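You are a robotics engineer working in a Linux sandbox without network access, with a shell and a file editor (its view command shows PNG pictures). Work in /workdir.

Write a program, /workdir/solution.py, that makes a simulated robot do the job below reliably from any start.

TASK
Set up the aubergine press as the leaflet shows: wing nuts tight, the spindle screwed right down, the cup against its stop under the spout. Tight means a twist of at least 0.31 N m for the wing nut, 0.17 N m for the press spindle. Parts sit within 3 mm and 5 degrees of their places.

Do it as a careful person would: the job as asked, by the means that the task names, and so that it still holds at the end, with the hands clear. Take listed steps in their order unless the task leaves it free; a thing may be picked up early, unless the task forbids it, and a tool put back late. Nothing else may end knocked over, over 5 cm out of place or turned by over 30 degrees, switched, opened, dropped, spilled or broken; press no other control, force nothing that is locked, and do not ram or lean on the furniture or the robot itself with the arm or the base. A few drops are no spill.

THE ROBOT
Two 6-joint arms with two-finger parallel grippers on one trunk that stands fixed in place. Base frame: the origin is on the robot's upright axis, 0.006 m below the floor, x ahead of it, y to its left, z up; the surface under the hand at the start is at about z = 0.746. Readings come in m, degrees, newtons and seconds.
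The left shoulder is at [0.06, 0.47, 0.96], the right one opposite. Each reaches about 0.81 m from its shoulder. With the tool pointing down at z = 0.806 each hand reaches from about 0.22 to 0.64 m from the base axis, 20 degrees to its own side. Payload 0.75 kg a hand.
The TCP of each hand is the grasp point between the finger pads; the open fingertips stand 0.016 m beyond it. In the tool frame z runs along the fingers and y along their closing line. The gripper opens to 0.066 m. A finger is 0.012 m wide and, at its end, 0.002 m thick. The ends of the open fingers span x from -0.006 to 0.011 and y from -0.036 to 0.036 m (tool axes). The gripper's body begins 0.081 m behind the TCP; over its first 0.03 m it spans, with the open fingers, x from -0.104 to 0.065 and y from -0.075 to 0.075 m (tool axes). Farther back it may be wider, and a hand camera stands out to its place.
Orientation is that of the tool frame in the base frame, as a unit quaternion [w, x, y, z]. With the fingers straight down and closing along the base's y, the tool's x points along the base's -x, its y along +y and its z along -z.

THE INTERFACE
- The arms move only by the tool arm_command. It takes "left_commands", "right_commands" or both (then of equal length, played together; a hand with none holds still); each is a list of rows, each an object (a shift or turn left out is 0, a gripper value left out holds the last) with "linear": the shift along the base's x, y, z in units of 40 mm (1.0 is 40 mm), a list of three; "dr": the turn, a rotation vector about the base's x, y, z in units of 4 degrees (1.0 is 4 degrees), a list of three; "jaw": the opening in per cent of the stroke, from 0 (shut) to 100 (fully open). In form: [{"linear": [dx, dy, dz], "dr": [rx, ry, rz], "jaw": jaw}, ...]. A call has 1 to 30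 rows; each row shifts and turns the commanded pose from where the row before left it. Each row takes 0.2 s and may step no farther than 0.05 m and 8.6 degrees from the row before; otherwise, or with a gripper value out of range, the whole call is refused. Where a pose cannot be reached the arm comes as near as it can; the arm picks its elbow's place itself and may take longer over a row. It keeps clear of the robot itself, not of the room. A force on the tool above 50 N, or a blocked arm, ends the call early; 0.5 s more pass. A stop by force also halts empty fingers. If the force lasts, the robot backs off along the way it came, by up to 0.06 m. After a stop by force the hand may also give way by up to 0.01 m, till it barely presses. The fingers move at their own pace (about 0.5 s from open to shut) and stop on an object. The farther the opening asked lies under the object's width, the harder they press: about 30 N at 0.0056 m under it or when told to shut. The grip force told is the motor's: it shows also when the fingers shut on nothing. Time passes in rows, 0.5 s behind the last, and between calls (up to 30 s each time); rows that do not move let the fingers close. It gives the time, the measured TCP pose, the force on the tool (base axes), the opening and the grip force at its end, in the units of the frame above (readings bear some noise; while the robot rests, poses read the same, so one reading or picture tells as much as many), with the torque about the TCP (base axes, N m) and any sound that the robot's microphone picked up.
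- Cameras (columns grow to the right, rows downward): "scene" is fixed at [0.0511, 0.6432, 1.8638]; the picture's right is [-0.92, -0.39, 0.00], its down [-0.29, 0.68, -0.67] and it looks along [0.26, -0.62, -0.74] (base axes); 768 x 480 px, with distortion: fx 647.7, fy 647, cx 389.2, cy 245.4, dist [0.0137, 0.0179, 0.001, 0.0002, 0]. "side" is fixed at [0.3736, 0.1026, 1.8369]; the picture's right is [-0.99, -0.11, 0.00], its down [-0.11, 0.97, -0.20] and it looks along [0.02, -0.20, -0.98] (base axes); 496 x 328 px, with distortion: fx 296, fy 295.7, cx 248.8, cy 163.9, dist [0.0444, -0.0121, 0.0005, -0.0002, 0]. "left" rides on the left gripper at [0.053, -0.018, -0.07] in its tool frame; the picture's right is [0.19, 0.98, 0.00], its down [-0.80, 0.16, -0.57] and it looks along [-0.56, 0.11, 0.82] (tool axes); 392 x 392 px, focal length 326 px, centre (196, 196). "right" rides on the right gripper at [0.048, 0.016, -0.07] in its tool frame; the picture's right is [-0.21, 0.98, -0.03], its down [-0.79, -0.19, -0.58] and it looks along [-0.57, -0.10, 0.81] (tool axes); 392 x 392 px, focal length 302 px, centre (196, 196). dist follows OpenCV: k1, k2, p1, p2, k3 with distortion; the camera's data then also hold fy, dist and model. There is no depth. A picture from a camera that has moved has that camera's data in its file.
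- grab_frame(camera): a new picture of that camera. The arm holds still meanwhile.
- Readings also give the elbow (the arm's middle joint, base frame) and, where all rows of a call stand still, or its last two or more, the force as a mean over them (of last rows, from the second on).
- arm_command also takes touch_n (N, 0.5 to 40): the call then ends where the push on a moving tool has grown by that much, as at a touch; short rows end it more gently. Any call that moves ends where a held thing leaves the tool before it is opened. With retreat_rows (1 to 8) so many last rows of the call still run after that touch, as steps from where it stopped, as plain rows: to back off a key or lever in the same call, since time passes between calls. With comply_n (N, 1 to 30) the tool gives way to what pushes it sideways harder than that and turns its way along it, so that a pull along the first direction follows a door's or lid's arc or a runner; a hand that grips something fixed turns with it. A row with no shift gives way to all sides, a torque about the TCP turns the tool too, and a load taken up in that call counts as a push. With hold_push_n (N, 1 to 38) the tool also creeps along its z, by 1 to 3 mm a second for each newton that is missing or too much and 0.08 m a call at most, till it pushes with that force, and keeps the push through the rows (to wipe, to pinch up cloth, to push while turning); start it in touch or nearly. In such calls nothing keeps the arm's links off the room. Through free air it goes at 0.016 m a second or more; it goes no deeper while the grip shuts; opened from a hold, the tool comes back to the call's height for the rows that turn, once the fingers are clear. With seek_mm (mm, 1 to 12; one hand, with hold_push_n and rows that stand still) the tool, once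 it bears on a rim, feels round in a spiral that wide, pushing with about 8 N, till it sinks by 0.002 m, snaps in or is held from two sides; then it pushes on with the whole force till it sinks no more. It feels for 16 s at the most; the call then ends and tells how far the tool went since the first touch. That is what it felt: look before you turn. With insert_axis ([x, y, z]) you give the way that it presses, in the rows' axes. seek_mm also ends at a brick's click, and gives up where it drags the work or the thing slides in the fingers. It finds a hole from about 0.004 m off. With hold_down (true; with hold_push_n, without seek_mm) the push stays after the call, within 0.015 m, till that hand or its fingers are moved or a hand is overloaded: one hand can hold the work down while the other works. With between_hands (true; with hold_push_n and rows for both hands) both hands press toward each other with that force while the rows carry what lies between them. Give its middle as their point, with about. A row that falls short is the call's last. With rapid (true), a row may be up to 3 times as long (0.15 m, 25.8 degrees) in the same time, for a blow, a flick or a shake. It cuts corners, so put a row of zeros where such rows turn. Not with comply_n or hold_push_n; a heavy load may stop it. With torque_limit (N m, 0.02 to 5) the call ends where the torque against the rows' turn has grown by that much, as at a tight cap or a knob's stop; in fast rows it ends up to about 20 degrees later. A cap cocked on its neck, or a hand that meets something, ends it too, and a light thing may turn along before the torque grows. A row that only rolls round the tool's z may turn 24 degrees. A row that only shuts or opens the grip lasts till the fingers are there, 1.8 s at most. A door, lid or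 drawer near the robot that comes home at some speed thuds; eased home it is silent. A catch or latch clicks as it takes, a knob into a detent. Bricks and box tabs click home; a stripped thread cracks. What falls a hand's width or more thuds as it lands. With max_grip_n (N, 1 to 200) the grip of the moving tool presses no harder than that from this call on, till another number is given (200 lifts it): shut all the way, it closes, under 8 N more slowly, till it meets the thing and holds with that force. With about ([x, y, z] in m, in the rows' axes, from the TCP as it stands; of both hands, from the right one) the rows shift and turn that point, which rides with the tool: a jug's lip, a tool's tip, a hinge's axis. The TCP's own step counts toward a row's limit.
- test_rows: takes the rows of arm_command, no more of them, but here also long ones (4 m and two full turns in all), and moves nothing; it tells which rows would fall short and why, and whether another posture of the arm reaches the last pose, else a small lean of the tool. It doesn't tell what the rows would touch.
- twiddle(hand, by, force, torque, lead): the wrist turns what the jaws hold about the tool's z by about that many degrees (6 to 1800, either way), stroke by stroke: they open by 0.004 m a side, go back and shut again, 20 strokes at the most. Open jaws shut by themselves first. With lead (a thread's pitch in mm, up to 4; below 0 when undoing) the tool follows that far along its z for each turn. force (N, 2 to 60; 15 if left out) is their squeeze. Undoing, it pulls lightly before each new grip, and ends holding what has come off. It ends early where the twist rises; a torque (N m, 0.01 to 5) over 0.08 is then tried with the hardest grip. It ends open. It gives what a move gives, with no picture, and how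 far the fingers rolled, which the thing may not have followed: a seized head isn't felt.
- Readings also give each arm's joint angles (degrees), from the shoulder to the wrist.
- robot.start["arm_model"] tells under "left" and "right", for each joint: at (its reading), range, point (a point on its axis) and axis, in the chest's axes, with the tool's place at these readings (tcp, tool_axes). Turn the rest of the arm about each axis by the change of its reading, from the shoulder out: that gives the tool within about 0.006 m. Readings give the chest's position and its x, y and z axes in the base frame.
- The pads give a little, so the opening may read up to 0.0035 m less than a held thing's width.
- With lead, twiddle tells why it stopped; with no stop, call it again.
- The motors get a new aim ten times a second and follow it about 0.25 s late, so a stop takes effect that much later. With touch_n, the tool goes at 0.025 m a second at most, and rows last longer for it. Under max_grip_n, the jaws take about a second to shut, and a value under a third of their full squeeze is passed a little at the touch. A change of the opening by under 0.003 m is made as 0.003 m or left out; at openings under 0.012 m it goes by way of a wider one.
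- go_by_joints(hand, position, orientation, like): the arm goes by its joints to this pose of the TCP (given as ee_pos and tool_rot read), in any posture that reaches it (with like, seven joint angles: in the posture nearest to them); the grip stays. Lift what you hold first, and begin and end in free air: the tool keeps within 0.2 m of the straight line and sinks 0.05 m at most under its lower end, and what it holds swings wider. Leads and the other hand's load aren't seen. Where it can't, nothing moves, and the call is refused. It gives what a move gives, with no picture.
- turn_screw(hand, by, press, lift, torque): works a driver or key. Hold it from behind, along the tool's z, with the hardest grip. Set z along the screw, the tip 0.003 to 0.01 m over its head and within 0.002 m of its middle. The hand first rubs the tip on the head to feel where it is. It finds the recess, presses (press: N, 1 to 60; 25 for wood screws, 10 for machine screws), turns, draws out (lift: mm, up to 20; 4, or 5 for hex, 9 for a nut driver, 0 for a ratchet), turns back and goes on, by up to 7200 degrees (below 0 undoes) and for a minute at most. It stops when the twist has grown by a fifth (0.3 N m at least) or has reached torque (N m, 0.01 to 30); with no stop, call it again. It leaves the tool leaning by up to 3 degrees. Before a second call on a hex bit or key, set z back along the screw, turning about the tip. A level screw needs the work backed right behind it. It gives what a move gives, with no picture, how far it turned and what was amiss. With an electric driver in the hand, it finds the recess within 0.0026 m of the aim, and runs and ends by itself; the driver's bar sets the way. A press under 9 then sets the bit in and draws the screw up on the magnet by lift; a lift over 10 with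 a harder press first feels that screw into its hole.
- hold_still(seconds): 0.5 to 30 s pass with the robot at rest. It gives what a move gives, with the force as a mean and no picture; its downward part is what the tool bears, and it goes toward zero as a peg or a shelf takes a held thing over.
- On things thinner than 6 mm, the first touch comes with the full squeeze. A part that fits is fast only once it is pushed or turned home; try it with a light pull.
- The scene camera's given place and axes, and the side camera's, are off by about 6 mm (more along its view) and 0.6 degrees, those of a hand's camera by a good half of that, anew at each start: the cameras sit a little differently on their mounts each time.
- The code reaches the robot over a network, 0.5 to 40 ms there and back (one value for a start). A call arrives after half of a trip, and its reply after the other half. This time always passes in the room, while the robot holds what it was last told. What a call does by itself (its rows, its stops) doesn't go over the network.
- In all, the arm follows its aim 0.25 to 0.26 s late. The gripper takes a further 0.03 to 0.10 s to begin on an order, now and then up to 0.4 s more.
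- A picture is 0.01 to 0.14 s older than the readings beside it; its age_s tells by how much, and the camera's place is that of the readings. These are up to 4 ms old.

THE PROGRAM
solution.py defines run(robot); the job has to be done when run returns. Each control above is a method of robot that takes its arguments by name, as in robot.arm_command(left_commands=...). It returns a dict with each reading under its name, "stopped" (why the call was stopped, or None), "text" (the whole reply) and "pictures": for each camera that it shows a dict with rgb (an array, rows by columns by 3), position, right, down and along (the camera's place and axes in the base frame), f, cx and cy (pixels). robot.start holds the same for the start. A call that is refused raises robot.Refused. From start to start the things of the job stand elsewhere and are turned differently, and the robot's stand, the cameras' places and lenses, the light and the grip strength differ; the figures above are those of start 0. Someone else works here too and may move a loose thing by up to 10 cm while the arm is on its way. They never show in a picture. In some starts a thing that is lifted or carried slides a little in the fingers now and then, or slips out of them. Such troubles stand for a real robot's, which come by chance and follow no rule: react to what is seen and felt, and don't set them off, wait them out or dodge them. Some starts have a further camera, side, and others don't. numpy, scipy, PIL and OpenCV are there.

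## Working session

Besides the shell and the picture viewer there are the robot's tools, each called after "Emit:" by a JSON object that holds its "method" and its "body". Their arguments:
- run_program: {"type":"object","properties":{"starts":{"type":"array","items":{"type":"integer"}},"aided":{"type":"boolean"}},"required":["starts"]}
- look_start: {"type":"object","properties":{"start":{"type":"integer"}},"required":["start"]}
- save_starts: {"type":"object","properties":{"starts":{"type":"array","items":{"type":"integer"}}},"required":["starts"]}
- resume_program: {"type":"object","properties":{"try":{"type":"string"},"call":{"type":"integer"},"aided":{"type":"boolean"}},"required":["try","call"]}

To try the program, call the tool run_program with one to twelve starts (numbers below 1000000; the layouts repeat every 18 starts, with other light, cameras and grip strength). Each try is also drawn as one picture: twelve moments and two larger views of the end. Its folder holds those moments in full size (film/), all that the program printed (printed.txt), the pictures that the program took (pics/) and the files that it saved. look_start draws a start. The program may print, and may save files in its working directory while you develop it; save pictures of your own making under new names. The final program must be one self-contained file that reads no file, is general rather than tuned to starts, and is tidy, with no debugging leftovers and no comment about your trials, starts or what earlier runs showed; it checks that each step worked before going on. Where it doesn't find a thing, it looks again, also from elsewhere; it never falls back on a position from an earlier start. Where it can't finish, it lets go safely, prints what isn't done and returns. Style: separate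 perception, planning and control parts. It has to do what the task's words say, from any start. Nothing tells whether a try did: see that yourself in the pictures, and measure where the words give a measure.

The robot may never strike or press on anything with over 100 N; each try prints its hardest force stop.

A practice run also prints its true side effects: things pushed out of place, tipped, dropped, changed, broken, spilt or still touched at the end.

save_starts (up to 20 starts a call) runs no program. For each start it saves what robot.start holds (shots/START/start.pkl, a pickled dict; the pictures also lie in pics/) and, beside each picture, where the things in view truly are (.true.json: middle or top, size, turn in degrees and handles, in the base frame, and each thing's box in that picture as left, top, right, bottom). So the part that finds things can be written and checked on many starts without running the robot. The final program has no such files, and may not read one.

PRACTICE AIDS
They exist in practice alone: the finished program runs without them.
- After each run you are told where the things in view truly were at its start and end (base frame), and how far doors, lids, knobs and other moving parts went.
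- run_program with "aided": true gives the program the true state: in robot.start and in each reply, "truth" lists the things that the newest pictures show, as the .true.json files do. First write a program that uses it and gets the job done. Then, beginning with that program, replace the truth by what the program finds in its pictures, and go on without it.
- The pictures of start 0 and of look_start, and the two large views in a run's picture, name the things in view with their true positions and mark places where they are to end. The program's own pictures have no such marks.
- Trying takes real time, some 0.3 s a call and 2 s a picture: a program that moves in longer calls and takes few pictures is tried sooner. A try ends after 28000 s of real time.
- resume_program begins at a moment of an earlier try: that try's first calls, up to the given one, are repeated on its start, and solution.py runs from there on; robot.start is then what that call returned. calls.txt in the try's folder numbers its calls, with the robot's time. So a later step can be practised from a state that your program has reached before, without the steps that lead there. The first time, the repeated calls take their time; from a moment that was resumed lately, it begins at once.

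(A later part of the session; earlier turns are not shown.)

```bash
cd /workdir && wc -l src/*.py && cat src/f_plan.py
```

```text
   180 src/a_geom.py
   191 src/b_shapes.py
   279 src/c_calib.py
   233 src/d_vision.py
    82 src/e_scene.py
   361 src/f_plan.py
   217 src/g_control.py
   399 src/h_job.py
   150 src/i_steps.py
    93 src/kin.py
  2185 total


# ======================================================================================
# Planning
# ======================================================================================

Grip = namedtuple("Grip", "point turn pad width cost", defaults=(0.0,))
Grip.__doc__ = """A way to hold a thing (mm, degrees): its point between the pads, the tool's heading from its x axis,
how far that point lies behind the fingertips, and its width there."""
Handling = namedtuple("Handling", "grips leans force lift")
Handling.__doc__ = """How a kind of thing is carried: the tool's leans, best first, the squeeze (N), the lift (mm)."""
Thread = namedtuple("Thread", "pitch travel")
Thread.__doc__ = """How far a thing sinks with each turn, and from where it is set on to where it is tight (mm)."""
Place = namedtuple("Place", "poses entry sweep", defaults=(0.0,))
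Place.__doc__ = """One end of a carry: poses that will do, the offset of the way in, a turn to leave room for."""
Hold = namedtuple("Hold", "cost hand grip tool")
Hold.__doc__ = """A grip by one hand at one lean; tool is the tool's pose in the thing's frame."""
Leg = namedtuple("Leg", "cost hold start goal")
Leg.__doc__ = """One carry, with the thing's pose at each end."""
Stance = namedtuple("Stance", "hand lean heading")
Stance.__doc__ = """The hand that screws a thing, the tool's lean, and the heading from which its strokes are counted."""

BOSS, WING_TIPS, KNOB = Grip((0, 0, 8.5), 0, 3, 18), Grip((0, 0, 14.5), 90, 7, 46), Grip((0, 0, 87), 30, 10, 50)
HANDLING = {
    "basket": Handling([Grip((0, y, 72), 0, 9, 4) for y in (47.4, -47.4)], (10, 20, 30, 38, 45), 200, 35),
    "plunger": Handling([Grip((0, 0, 37), 0, 7, 30)], (25, 35, 42, 46, 50, 54, 12, 0), 200, 30),
    "tube": Handling([Grip((0, 0, 140), 0, 12, 20)], (50, 60, 40, 70, 30, 78, 20), 200, 45),
    "crossbar": Handling([Grip((-x, 0, 9), 0, 4, 34, 0.02 * x) for x in (0, 14, 28)], (20, 30, 38, 44, 49, 10), 200, 35),
    "nut": Handling([BOSS._replace(turn=a, cost=0.04 * abs(a)) for a in (0, -14, 14)]
                    + [WING_TIPS._replace(turn=90 + a, cost=1.2 + 0.1 * abs(a)) for a in (0, -8, 8)],
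                    (15, 22, 28, 34, 40, 46, 5), 200, 30),
    "spindle": Handling([KNOB], (15, 25, 32, 39, 46, 53, 60, 5), 200, 50),
    "cup": Handling([Grip((0, 0, 31), 0, 9, 55)], (30, 38, 43, 48, 20, 53, 10), 15, 30),
}
THREADS = {"nut": Thread(1.25, 8.3), "spindle": Thread(2.0, 20.0)}
JOINT_LOW = np.radians([-167, -96, 30, -167, 15, -167])
JOINT_HIGH = np.radians([167, 67, 165, 167, 119, 167])
JOINT_RAMP = np.radians([15, 8, 25, 15, 20, 15])
PAD_MIDDLE, FINGERTIP = 3.0, 16.0
FINGER_END = np.array([PAD_MIDDLE, 0.0, FINGERTIP]) * MM
WING_RADIUS, WING_HEIGHT = 17.5, 13.0
WING_LEAD, WING_GAP = 17 * DEG, 21 * DEG  # a pushed wing runs ahead of the fingers' end; they set in farther back
SWEEP_END, KNOB_SWING = 28 * DEG, 30 * DEG
HOVER = 24 * MM
RELAY_COST = 1.5


def finger_probes():
    """Points on the skin of a finger whose pad is at y = 0."""
    zs, sections = (-80, -55, -35, 16), np.array([(-24, 31, 6, 26), (-24, 31, 5.5, 26), (-19, 25, 3.5, 22), (-3, 9, 0, 2)])
    points = []
    for z in (*range(-80, -24, 8), *range(-24, 17, 5)):
        x0, x1, y0, y1 = (np.interp(z, zs, values) for values in sections.T)
        points += [(x, y, z) for x in np.linspace(x0, x1, 2 + int((x1 - x0) / 9)) for y in (y0, y1)]
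        points += [(x, (y0 + y1) / 2, z) for x in (x0, x1)]
    return np.array(points) * MM


FINGER_PROBES = finger_probes()
BODY_BALLS = np.array([(1, y, -92, 24) for y in range(-60, 61, 15)] + [(-2, 0, z, 36) for z in (-125, -150, -175)]
                      + [(-84, 0, -118, 36), (-52, 0, -122, 28)]) * MM


def joint_room(q):
    """For each joint, how far it is from full stretch, a straight wrist or its end: 0 there, 1 when well clear."""
    return np.minimum(np.minimum(q - JOINT_LOW, JOINT_HIGH - q) / JOINT_RAMP, 1)


def strain(q):
    room = joint_room(q)
    return math.inf if room.min() < -0.15 else float(((1 - room) ** 2 - 10 * np.minimum(room, 0)).sum())


def spun(pose, step_deg):
    """The pose turned about its own axis in steps all the way round."""
    return [pose @ Pose(r=rot_z(a * DEG)) for a in range(0, 360, step_deg)]


def approach(grasp):
    """The tool's poses on the way to a grasp: where it takes a last look, above the grasp, and the grasp."""
    above = grasp.shifted(0.028 * UP)
    return [above.shifted(-0.04 * grasp.r[:, 2]).turned(0.15 * np.cross(UP, grasp.r[:, 2])), above, grasp]


def alike(thing):
    """The poses in which the thing would look just as it does."""
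    return spun(thing.pose, SYMMETRY.get(thing.kind, 10))


def grip_pose(grip, scale, lean):
    """The tool's pose in the thing's frame."""
    axes = tool_axes(grip.turn * DEG, lean)
    return Pose((np.multiply(grip.point, scale) - axes @ [PAD_MIDDLE, 0, FINGERTIP - grip.pad]) * MM, axes)


def opening_for(grip):
    return min((grip.width + 20) * MM, JAW_STROKE)


def holds(thing):
    handling = HANDLING[thing.kind]
    return [Hold(0.08 * rank + grip.cost, hand, grip, grip_pose(grip, thing.scale, lean * DEG))
            for hand in SIDE for rank, lean in enumerate(handling.leans) for grip in handling.grips]


def best_leg(thing, takes, puts):
    """The cheapest carry, given each hold's best (cost, pose) at its two ends."""
    legs = [Leg(hold.cost + take[0] + 1.5 * put[0], hold, take[1], put[1])
            for hold, take, put in zip(holds(thing), takes, puts) if take and put]
    return min(legs, key=lambda leg: leg.cost, default=Leg(math.inf, None, None, None))


def poke_pose(nut, stance, angle):
    """The tool's pose with the end of its shut fingers on the path of a nut's wings."""
    axes = tool_axes(stance.heading, stance.lean)
    offset = WING_RADIUS * along(stance.heading + angle) + WING_HEIGHT * UP
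    return Pose(nut.pose.p + offset * nut.scale * MM - axes @ FINGER_END, axes)


def poke_place(nut, stance, tool):
    """The angle, the radius and the height (mm) of the fingers' end about a nut."""
    offset = (tool @ FINGER_END - nut.pose.p) / (nut.scale * MM)
    return wrap(bearing(offset) - stance.heading - 135 * DEG) + 135 * DEG, norm(offset[:2]), offset[2]


def squared(stance, angle):
    """The stance turned so that the fingers meet a wing more squarely from this angle, and that angle from it."""
    turn = 0.27 * (angle - 145 * DEG)
    return stance._replace(heading=stance.heading + turn), angle - turn


def stroke_start(thing, stance):
    """The angle at which the next stroke begins: behind a wing that can be pushed away, or on two flats of a knob."""
    yaw = thing.pose.yaw - stance.heading
    if thing.kind == "nut":
        return wrap(yaw - 124 * DEG, math.pi) + 124 * DEG + WING_LEAD + WING_GAP
    return min(wrap(yaw + (KNOB.turn - 12) * DEG, 60 * DEG) + 12 * DEG, KNOB_SWING + 6 * DEG)


def working_poses(thing, stance):
    """The tool's poses while it screws a thing, from the highest to the lowest."""
    if thing.kind == "nut":
        angles, top = np.radians([250, 195, 140, 85, 30]), HOVER
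        poses = [poke_pose(thing, stance, a) for a in angles] + [poke_pose(thing, *squared(stance, a)) for a in angles]
    else:
        poses, top = [knob_pose(thing, stance, share * KNOB_SWING) for share in np.linspace(-1.2, 1.2, 9)], 0.0
    return [pose.shifted(height * UP) for height in (top, -THREADS[thing.kind].travel * MM) for pose in poses]


def knob_pose(spindle, stance, angle):
    square = rot_z(stance.heading + angle - KNOB.turn * DEG)
    return Pose(spindle.pose.p, square) @ grip_pose(KNOB, spindle.scale, stance.lean)


def cheapest(options, extra_cost):
    """The option (cost, ...) that is cheapest once a dear extra cost is added, or None."""
    best = None
    for option in sorted((o for o in options if o[0] < math.inf), key=lambda o: o[0]):
        if best and option[0] >= best[0]:
            break
        cost = option[0] + extra_cost(*option[1:])
        if cost < (best[0] if best else math.inf):
            best = (cost, *option[1:])
    return best


def crowding(clearance, least, ample):
    return math.inf if clearance < least else 2 * max(0.0, (ample - clearance) / (ample - least)) ** 2


class Planner:
    """Chooses grips, viewpoints and free routes. It moves nothing."""

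    def __init__(self, rig, scene):
        self.rig, self.scene = rig, scene
        self.arms = {}

    def note_arms(self, joints, openings):
        self.arms = {hand: (joints[hand], openings[hand]) for hand in SIDE}

    def obstacles(self, hand=None, without=None):
        """The things about, and with a hand named, the other arm and its load."""
        things = self.scene.others(without) + [Thing("trunk", Pose())]
        if hand:
            (q, opening), load = self.arms[OTHER[hand]], self.scene.held.get(OTHER[hand])
            things += self.rig.bodies(OTHER[hand], q, opening)
            things += [load.at(self.rig.tool(OTHER[hand], q) @ load.pose)] if load else []
        return things

    def balls(self, hand, qs, opening, load):
        """Middles (posture x ball x 3) and radii of balls that cover the arm and its load."""
        finger, camera = FINGER_PROBES + [0, opening / 2, 0], self.rig.mount(hand) @ [0, 0, -13 * MM]
        points = np.vstack([finger, finger * [1, -1, 1]] + ([load.surface()] if load else []))
        balls = np.vstack([np.pad(points, ((0, 0), (0, 1))), BODY_BALLS, [*camera, 14 * MM],
                           [32 * MM, camera[1], -84 * MM, 10 * MM]])
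        middles = []
        for q in qs:
            hinges, tool = self.rig.limbs(hand, q)
            middles.append(np.vstack([tool @ balls[:, :3], np.linspace(hinges[1], hinges[2], 8)]))
        return np.array(middles), np.concatenate([balls[:, 3], np.full(8, 40 * MM)])

    def clearance(self, hand, qs, opening, obstacles, load=None, finger_bonus=0.0, floor=0.015):
        """For each posture the least distance, up to 5 cm, to the obstacles and to a floor above the table."""
        middles, radii = self.balls(hand, qs, opening, load)
        radii = np.broadcast_to(np.where(radii, radii, -finger_bonus), middles.shape[:2])
        gaps = np.minimum(middles[..., 2] - np.minimum(radii, 9 * radii) - self.rig.table - floor, 0.05)
        for thing in obstacles:
            near = thing.bounds_distance(middles) - radii < gaps.min(1, keepdims=True)
            if near.any():
                gaps[near] = np.minimum(gaps[near], thing.distance(middles[near]) - radii[near])
        return gaps.min(1)

    def blend(self, hand, a, b):
        """Postures from a to b; a load tilts no more than it must. None if the arm can't follow them."""
        shares = np.linspace(0, 1, 3 + int(np.abs((b - a) * [1, 1, 0.7, 0.4, 0.4, 0.4]).max() / (1.2 * DEG)))
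        qs = a + np.outer(shares, b - a)
        if hand in self.scene.held:
            ups = [self.rig.tool(hand, q).r[2] for q in (a, b)]
            for i, share in enumerate(shares):
                hinges, tool = self.rig.limbs(hand, qs[i])
                righting = np.cross(tool.r @ unit(ups[0] + share * (ups[1] - ups[0])), UP)
                qs[i] = self.rig.joints(hand, tool.turned(righting, hinges[2]))
            room = joint_room(qs)
            if np.abs(np.diff(qs, axis=0)).max() > 15 * DEG or room.min() < min(room[[0, -1]].min(), -0.15) - 0.2:
                return None
        return qs

    def retreats(self, hand, q):
        """The posture itself, and some with the tool higher and nearer to the shoulder."""
        tool = self.rig.tool(hand, q)
        inward = unit(level(shoulder(hand) - tool.p))
        qs = [self.rig.joints(hand, tool.shifted(up * UP + back * inward))
              for up in (0.0, 0.04, 0.1, 0.18, 0.28) for back in (0.0, 0.05, 0.12, 0.22) if up or back]
        return [q] + [v for v in qs if strain(v) < math.inf]

    def route(self, hand, goal):
        """Finely spaced postures that lead the arm, with what it holds, to the goal posture."""
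        (start, opening), load = self.arms[hand], self.scene.held.get(hand)
        obstacles, known = self.obstacles(hand), {}
        ends = np.array([self.rig.tool(hand, q).p for q in (start, goal)])
        end_gaps = self.clearance(hand, [start, goal], opening, obstacles, load)

        def stretch(a, b, margin):
            key = a.tobytes() + b.tobytes()
            if key not in known:
                qs, least = self.blend(hand, a, b), -1.0
                if qs is not None:
                    places = np.array([self.rig.tool(hand, q).p for q in qs])
                    gaps = self.clearance(hand, qs, opening, obstacles, load)
                    excused = (end_gaps - 2 * MM + 0.12 * norm(places[:, None] - ends)).min(1)
                    least = gaps[gaps < excused].min(initial=1.0)
                known[key] = qs, least
            return known[key][0] if known[key][1] > margin else None

        ways = [[start, a, b, goal] for a in self.retreats(hand, start) for b in self.retreats(hand, goal)]
        ways.sort(key=lambda way: np.abs(np.diff(way, axis=0)[:, :3]).max(1).sum())
        for margin in (0.035, 0.02, 0.008):
            for way in ways:
                if all(stretch(way[i], way[i + 1], margin) is not None for i in (0, 2, 1)):
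                    return np.vstack([stretch(a, b, margin) for a, b in zip(way, way[1:])])
        raise Trouble(f"the {hand} arm has no free route")

    def lookout(self, hand, points, distance, eyes=(), screens=()):
        """A posture from which the hand's camera sees the points well, and not as the eyes before did."""
        middle, obstacles, options = points.mean(0), self.obstacles(hand) + list(screens), []
        for turn, lean, far in itertools.product(range(-90, 91, 15), range(-25, 56, 16), (1, 1.3, 1.7, 2.2)):
            axes = tool_axes(bearing(middle - shoulder(hand)) + turn * DEG, lean * DEG)
            camera = Pose(r=axes) @ self.rig.mount(hand)
            ray = camera.r @ unit([0, -0.17, 1])
            q = self.rig.joints(hand, Pose(middle - far * distance * ray - camera.p, axes))
            sameness = sum(4 * max(0.0, 1 - norm(np.cross(ray, unit(middle - eye))) / 0.75) for eye in eyes)
            cost = strain(q) + 1.5 * far + sameness + 0.3 * np.abs(q - self.arms[hand][0]).max()
            options.append((cost, q, middle - far * distance * ray))

        def hindrance(q, eye):
            cost = crowding(self.clearance(hand, [q], JAW_STROKE, obstacles)[0], 0.028, 0.045)
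            if cost < math.inf:
                lifted = points + 3 * MM * unit(eye - points)
                cost += 6 * np.any([thing.hides(eye, lifted) for thing in obstacles], axis=0).mean()
            return cost

        best = cheapest(options, hindrance)
        if best is None:
            raise Trouble(f"the {hand} camera can't be brought into view")
        return best[1]

    def tightness(self, hand, qs, opening, obstacles):
        gaps = self.clearance(hand, qs, opening, obstacles, finger_bonus=3 * MM, floor=0.0)
        return crowding(gaps.min(), 3 * MM, 13 * MM)

    def best_end(self, name, hold, place):
        """The cheapest (cost, pose) among the poses at one end of a carry with this hold, or None."""
        options = []
        for pose in place.poses:
            tool = pose @ hold.tool
            if tool.r[2, 2] < 0 and strain(self.rig.joints(hold.hand, tool)) < math.inf:
                tools = [tool.shifted(t * place.entry) for t in (1, 0.6, 0.3)] + approach(tool)
                tools += [tool.turned(t * place.sweep * UP, pose.p) for t in (0.5, 1) if place.sweep]
                qs = np.array([self.rig.joints(hold.hand, t) for t in tools])
                cost = max(map(strain, qs)) + 0.05 * (np.ptp(qs, axis=0).max() ** 4 + qs[0, 5] ** 2) + 6 * pose.tilt
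                if name == "basket":  # far out, its weight adds so much friction that the arm can hardly lift it
                    cost += 200 * max(norm(level(tool.p - shoulder(hold.hand))) - 0.6, 0.0) ** 2
                options.append((cost, pose, qs))
        obstacles = self.obstacles(without=name)
        return cheapest(options, lambda pose, qs: self.tightness(hold.hand, qs, opening_for(hold.grip), obstacles))

    def ends(self, name, place):
        return [self.best_end(name, hold, place) for hold in holds(self.scene.things[name])]

    def spare_places(self, name, thing):
        """Free places on the table where both hands reach, the roomiest first."""
        obstacles, places = self.obstacles(without=name), []
        spots = np.array(list(itertools.product(np.arange(0.25, 0.46, 0.02), np.arange(-0.14, 0.15, 0.02),
                                                [self.rig.table])))
        for yaw in range(0, 180, 20) if SYMMETRY.get(thing.kind) == 180 else [0]:
            points = spots[:, None] + thing.at(Pose(r=rot_z(yaw * DEG))).surface()[::3]
            room = np.min([obstacle.distance(points).min(1) for obstacle in obstacles], axis=0)
            for side in (-0.05, 0.05):
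                best = np.argmax(np.minimum(room, 0.07) - 0.25 * norm(spots[:, :2] - [0.3, side]))
                if room[best] > 0.02:
                    places.append((room[best], Place(alike(thing.at(Pose(spots[best], rot_z(yaw * DEG)))), HOVER * UP)))
        return [place for _, place in sorted(places, key=lambda item: -item[0])]

    def carry(self, name, place):
        """The whole cost, the next carry toward the place, and the spare place where that ends, if the thing has to
        change hands or be taken anew."""
        thing = self.scene.things[name]
        takes, puts = self.ends(name, Place(alike(thing), HANDLING[thing.kind].lift * MM * UP)), self.ends(name, place)
        direct = best_leg(thing, takes, puts)
        options = [(direct.cost, direct, None)]
        if direct.cost > RELAY_COST and thing.kind != "spindle":
            for spare in self.spare_places(name, thing):
                between = self.ends(name, spare)
                first = best_leg(thing, takes, between)
                options.append((first.cost + best_leg(thing, between, puts).cost + RELAY_COST, first, spare))
        return min(options, key=lambda option: option[0])

    def room_to_turn(self, hand, axis):
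        """How far, up to a quarter turn, the tool can swing clockwise about the upright through this point."""
        (q, opening), room = self.arms[hand], 20 * DEG
        tool, obstacles = self.rig.tool(hand, q), self.obstacles(hand)
        while room < 89 * DEG:
            turned = tool.turned(-(room + 8 * DEG) * UP, axis)
            qs = [self.rig.joints(hand, turned.shifted(height * UP)) for height in (0.0, HOVER)]
            if max(map(strain, qs)) + self.tightness(hand, qs, opening + 21 * MM, obstacles) == math.inf:
                break
            room += 5 * DEG
        return room

    def stance(self, name):
        """The easiest stance from which a thing can be screwed all the way down."""
        thing, options = self.scene.things[name], []
        for hand, lean, turn in itertools.product(SIDE, range(24, 61, 3), range(-30, 31, 10)):
            stance = Stance(hand, lean * DEG, bearing(thing.pose.p - shoulder(hand)) + turn * DEG)
            qs = [self.rig.joints(hand, pose) for pose in working_poses(thing, stance)]
            options.append((max(map(strain, qs)) + 0.025 * lean + 0.01 * abs(turn), stance, qs))
        obstacles, opening = self.obstacles(without=name), 0.0 if thing.kind == "nut" else JAW_STROKE
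        best = cheapest(options, lambda stance, qs: self.tightness(stance.hand, qs[:len(qs) // 2], opening, obstacles))
        if best is None:
            raise Trouble(f"no hand can turn the {name}")
        return best[1]
```

```bash
cd /workdir && cat src/g_control.py
```

```text
# ======================================================================================
# Control
# ======================================================================================

JOINT_SCATTER = np.array([0.06, 0.12, 0.25, 0.2, 0.2, 0.2]) * DEG
JOINT_GIVE = np.array([0.42, 0.43, 0.15, 0.7, 0.7, 0.0]) * DEG  # for each N m
LONGEST_LEAD = 0.088  # an arm that stays 0.1 m behind its aim counts as blocked
JOINT_PACE = np.array([3.0, 3.0, 4.0, 5.5, 5.0, 7.0]) * DEG


class Link:
    """The line to the robot; keeps the newest readings."""

    def __init__(self, robot):
        self.robot, self.reply = robot, robot.start

    def call(self, name, **arguments):
        try:
            self.reply = getattr(self.robot, name)(**arguments)
        except self.robot.Refused as refusal:
            raise Trouble(f"the robot refused {name}: {refusal}") from refusal
        return self.reply

    def joints(self):
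        return {hand: inverse(hand, read_pose(self.reply, hand)) for hand in SIDE}

    def openings(self):
        return {hand: self.reply[hand + "_opening"] for hand in SIDE}

    def picture(self, camera):
        return self.robot.grab_frame(camera=camera)["pictures"][camera]


class Halted(Trouble):
    """The robot ended a move early."""


class Overloaded(Halted):
    """It did so for the force that it read; near full stretch the joints' friction alone can read as that much."""


def persist(move):
    """Makes a move, and takes it up again after a stop for force."""
    for _ in range(2):
        with suppress(Overloaded):
            return move()
    return move()


class Arm:
    """Moves one soft arm. Each joint rests anywhere within a friction band about its aim, so the
    aim is led ahead to move a joint and set in the middle of the band to keep it still."""

    def __init__(self, link, rig, hand):
        self.link, self.rig, self.hand = link, rig, hand
        self.bias, self.load = np.zeros(6), 0.0
        self.aim = self.q - self.band(self.q)[0]

    @property
    def q(self):
        return inverse(self.hand, read_pose(self.link.reply, self.hand))

    @property
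    def tool(self):
        return self.rig.tool(self.hand, self.q)

    @property
    def opening(self):
        return self.link.reply[self.hand + "_opening"]

    @property
    def heading(self):
        return bearing(self.tool.r[:, 1]) - 90 * DEG

    @property
    def twist(self):
        """The torque about the upright with which the tool is held back from turning clockwise."""
        fingers = self.tool.r[:, 2]  # the joint that rolls them has next to no friction
        return fingers @ self.link.reply[self.hand + "_ft_torque"] / fingers[2]

    def give(self, q, force):
        """How far each joint gives to a force on the fingers' end."""
        return JOINT_GIVE * (force @ jacobian(self.hand, q, FINGER_END)[:3])

    def band(self, q):
        """The middle and the half width of each joint's band, from its aim."""
        elbow, wrist, tool = skeleton(self.hand, q)
        reach = norm(level(wrist + 0.1 * tool.r[:, 2] - shoulder(self.hand)))
        droop = 0.4 * jacobian(self.hand, q)[3:].T @ np.cross(UP, tool.r[:, 2])
        middle = np.radians([0.0, 2.9 * reach, 0.32, droop[3], droop[4], 0.0])
        half = np.radians([0.16, 0.25 + 1.8 * reach, 0.45, 0.15, 0.2, 0.15])
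        sag = self.give(q, -self.load * UP)
        return middle + sag + self.bias, half + 0.4 * abs(sag)

    def relax(self):
        """Sets each aim to where the joint is, so that the arm neither presses nor creeps. Rows only tell changes
        and their errors add up, so the aim is given outright."""
        self.bias = np.zeros(6)
        aim = self.q - self.band(self.q)[0]
        pose = forward(self.hand, aim)
        x, y, z, w = Rotation.from_matrix(pose.r).as_quat()
        with suppress(Trouble):
            self.link.call("go_by_joints", hand=self.hand, position=pose.p.tolist(), orientation=[w, x, y, z],
                           like=self.link.reply[self.hand + "_joint angles"])
            self.aim = aim

    def send(self, aims, rest=1):
        """Plays these aims, one a row unless a step is too long for that."""
        poses = [forward(self.hand, self.aim)]
        for before, aim in zip([self.aim] + aims, aims):
            step = forward(self.hand, aim).minus(poses[-1])
            pieces = 1 + int(max(norm(step[:3]) / 0.047, norm(step[3:]) / (8 * DEG)))
            poses += [forward(self.hand, q) for q in np.linspace(before, aim, pieces + 1)[1:]]
        steps = [b.minus(a) for a, b in zip(poses, poses[1:])] + [np.zeros(6)] * rest
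        rows = [{"linear": (s[:3] / 0.04).tolist(), "dr": (s[3:] / (4 * DEG)).tolist()} for s in steps]
        self.aim = aims[-1]
        for i in range(0, len(rows), 30):
            reply = self.link.call("arm_command", **{self.hand + "_commands": rows[i:i + 30]})
            if reply["stopped"] or "out of reach" in reply["text"]:
                self.aim = self.q if reply["stopped"] else self.aim
                self.relax()
                reason = reply["stopped"] or "out of reach"
                raise (Overloaded if "force" in reason else Halted)(f"the {self.hand} arm was stopped: {reason}")

    def follow(self, path):
        """Takes the joints through these values, one a row."""
        path = np.array([self.q, *path])
        ways = np.clip(np.diff(path, axis=0) / (0.03 * DEG), -1, 1)
        aims = []
        for q, way in zip(path, [0.7 * ways[0], *ways]):
            middle, half = self.band(q)
            aims.append(q - middle + way * half)
        self.send(aims, rest=2)

    def travel(self, route, pace=1.0):
        """Follows a finely spaced route, easing in and out."""
        route = np.array(route)
        done = np.concatenate([[0], np.cumsum(np.abs(np.diff(route, axis=0) / JOINT_PACE).max(1) + 1e-9)]) / pace
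        rows = int(done[-1]) + 3
        speeds = np.minimum(np.minimum(np.arange(1, rows + 1), np.arange(rows, 0, -1)), 3)
        marks = done[-1] * np.cumsum(speeds) / speeds.sum()
        self.follow(np.column_stack([np.interp(marks, done, joint) for joint in route.T]))

    def slide(self, goal, pace=0.5):
        """Moves the tool in a straight line."""
        persist(lambda: self.travel([self.rig.joints(self.hand, p) for p in straight(self.tool, goal, 16)], pace))

    def lift(self, height):
        """Raises a new load, and learns its weight from how far the shoulder lags."""
        goal = self.tool.shifted(height * UP)
        for _ in range(4):
            self.slide(goal, 0.3)
            lag = self.q[1] - self.rig.joints(self.hand, goal)[1]
            self.load = float(np.clip(self.load + lag / (1.4 * self.give(self.q, -UP)[1]), 0, 11))
            if goal.p[2] - self.tool.p[2] < 6 * MM:
                break

    def swing(self, axis, angle, goal, pace=1.0):
        """Turns the tool about the upright through a point; on the way it makes up what it would miss a goal by."""
        start = self.tool
        poses = straight(start, goal.turned(-angle * UP, axis), 24)
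        self.travel([self.rig.joints(self.hand, pose.turned(part * UP, axis))
                     for pose, part in zip(poses, np.linspace(0, angle, 24))], pace)

    def miss(self, goal, point):
        """How far this point of the tool frame, and the tool's turn, are from where the goal has them."""
        return (goal @ Pose(point)).minus(self.tool @ Pose(point))

    def nudge(self, goal, point, tolerance, push=None, force=(0.0, 0.0, 0.0)):
        """One small move toward the goal, with this force, by as few joints as will do. The push turns the
        shoulder's aim on downward. Gives how far each joint ended from where it was expected."""
        q, miss = self.q, self.miss(goal, point) / tolerance
        effect = jacobian(self.hand, q + self.rig.errors[self.hand][12:], point) / tolerance[:, None]
        steps = [np.linalg.lstsq(effect * chosen, miss, rcond=1e-6)[0] * chosen
                 for chosen in itertools.product((0, 1), repeat=6)]
        step = min((s for s in steps if push is None or s[1] >= 0), key=lambda s: ((effect @ s - miss) ** 2).sum()
                   + ((effect * (s != 0) * (JOINT_SCATTER + 0.1 * abs(s))) ** 2).sum() * 0.5)
        middle, half = self.band(q)
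        aim = q + step - middle + np.sign(step) * half + self.give(q, np.array(force))
        if push is not None:
            aim[1] = q[1] + step[1] - middle[1] + half[1] + push
        with suppress(Overloaded):
            self.send([aim])
        return self.q - q - step

    def settle(self, goal, point=(0.0, 0.0, 0.0), aside=1 * MM, height=2 * MM, turn=1 * DEG, tries=12):
        """Brings the tool to the goal in free air; tells whether it came near."""
        tolerance = np.array([aside, aside, height, turn, turn, turn])
        for attempt in range(tries + 1):
            miss = self.miss(goal, point) / tolerance
            worst = max(norm(miss[:2]), abs(miss[2]), norm(miss[3:]))
            if worst < 1 + attempt / tries or attempt == tries:
                return worst < 4
            self.bias = np.clip(self.bias + 0.25 * self.nudge(goal, point, tolerance), -0.7 * DEG, 0.7 * DEG)

    def lower(self, goal, point=(0.0, 0.0, 0.0), firmness=1.3 * DEG):
        """Goes straight down to the goal, or until something bears the tool; gives the height that is left."""
        tolerance, step = np.array([0.6 * MM, 0.6 * MM, 1.5 * MM, DEG, DEG, DEG]), 3.5 * MM
        push, height = 0.0, -self.miss(goal, point)[2]
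        while push < firmness and height > 0:
            self.nudge(goal.shifted((height - step) * UP), point, tolerance, push)
            sunk, height = height + self.miss(goal, point)[2], -self.miss(goal, point)[2]
            push = push + 0.45 * DEG if sunk < 0.9 * MM else max(push - 0.3 * DEG * (sunk > step), 0.0)
        return height

    def press(self, goal, force):
        """Pushes with this force on something that holds the fingers' end at the goal."""
        q = self.rig.joints(self.hand, goal)
        lead = self.give(q, force)
        lead *= min(1.0, LONGEST_LEAD / norm(jacobian(self.hand, q)[:3] @ lead))
        self.send([q - self.band(q)[0] + lead], rest=2)

    def jaws(self, opening, force=200):
        rows = [{"jaw": float(np.clip(100 * opening / JAW_STROKE, 0, 100))}, {"linear": [0, 0, 0]}]
        self.link.call("arm_command", max_grip_n=force, **{self.hand + "_commands": rows})
```

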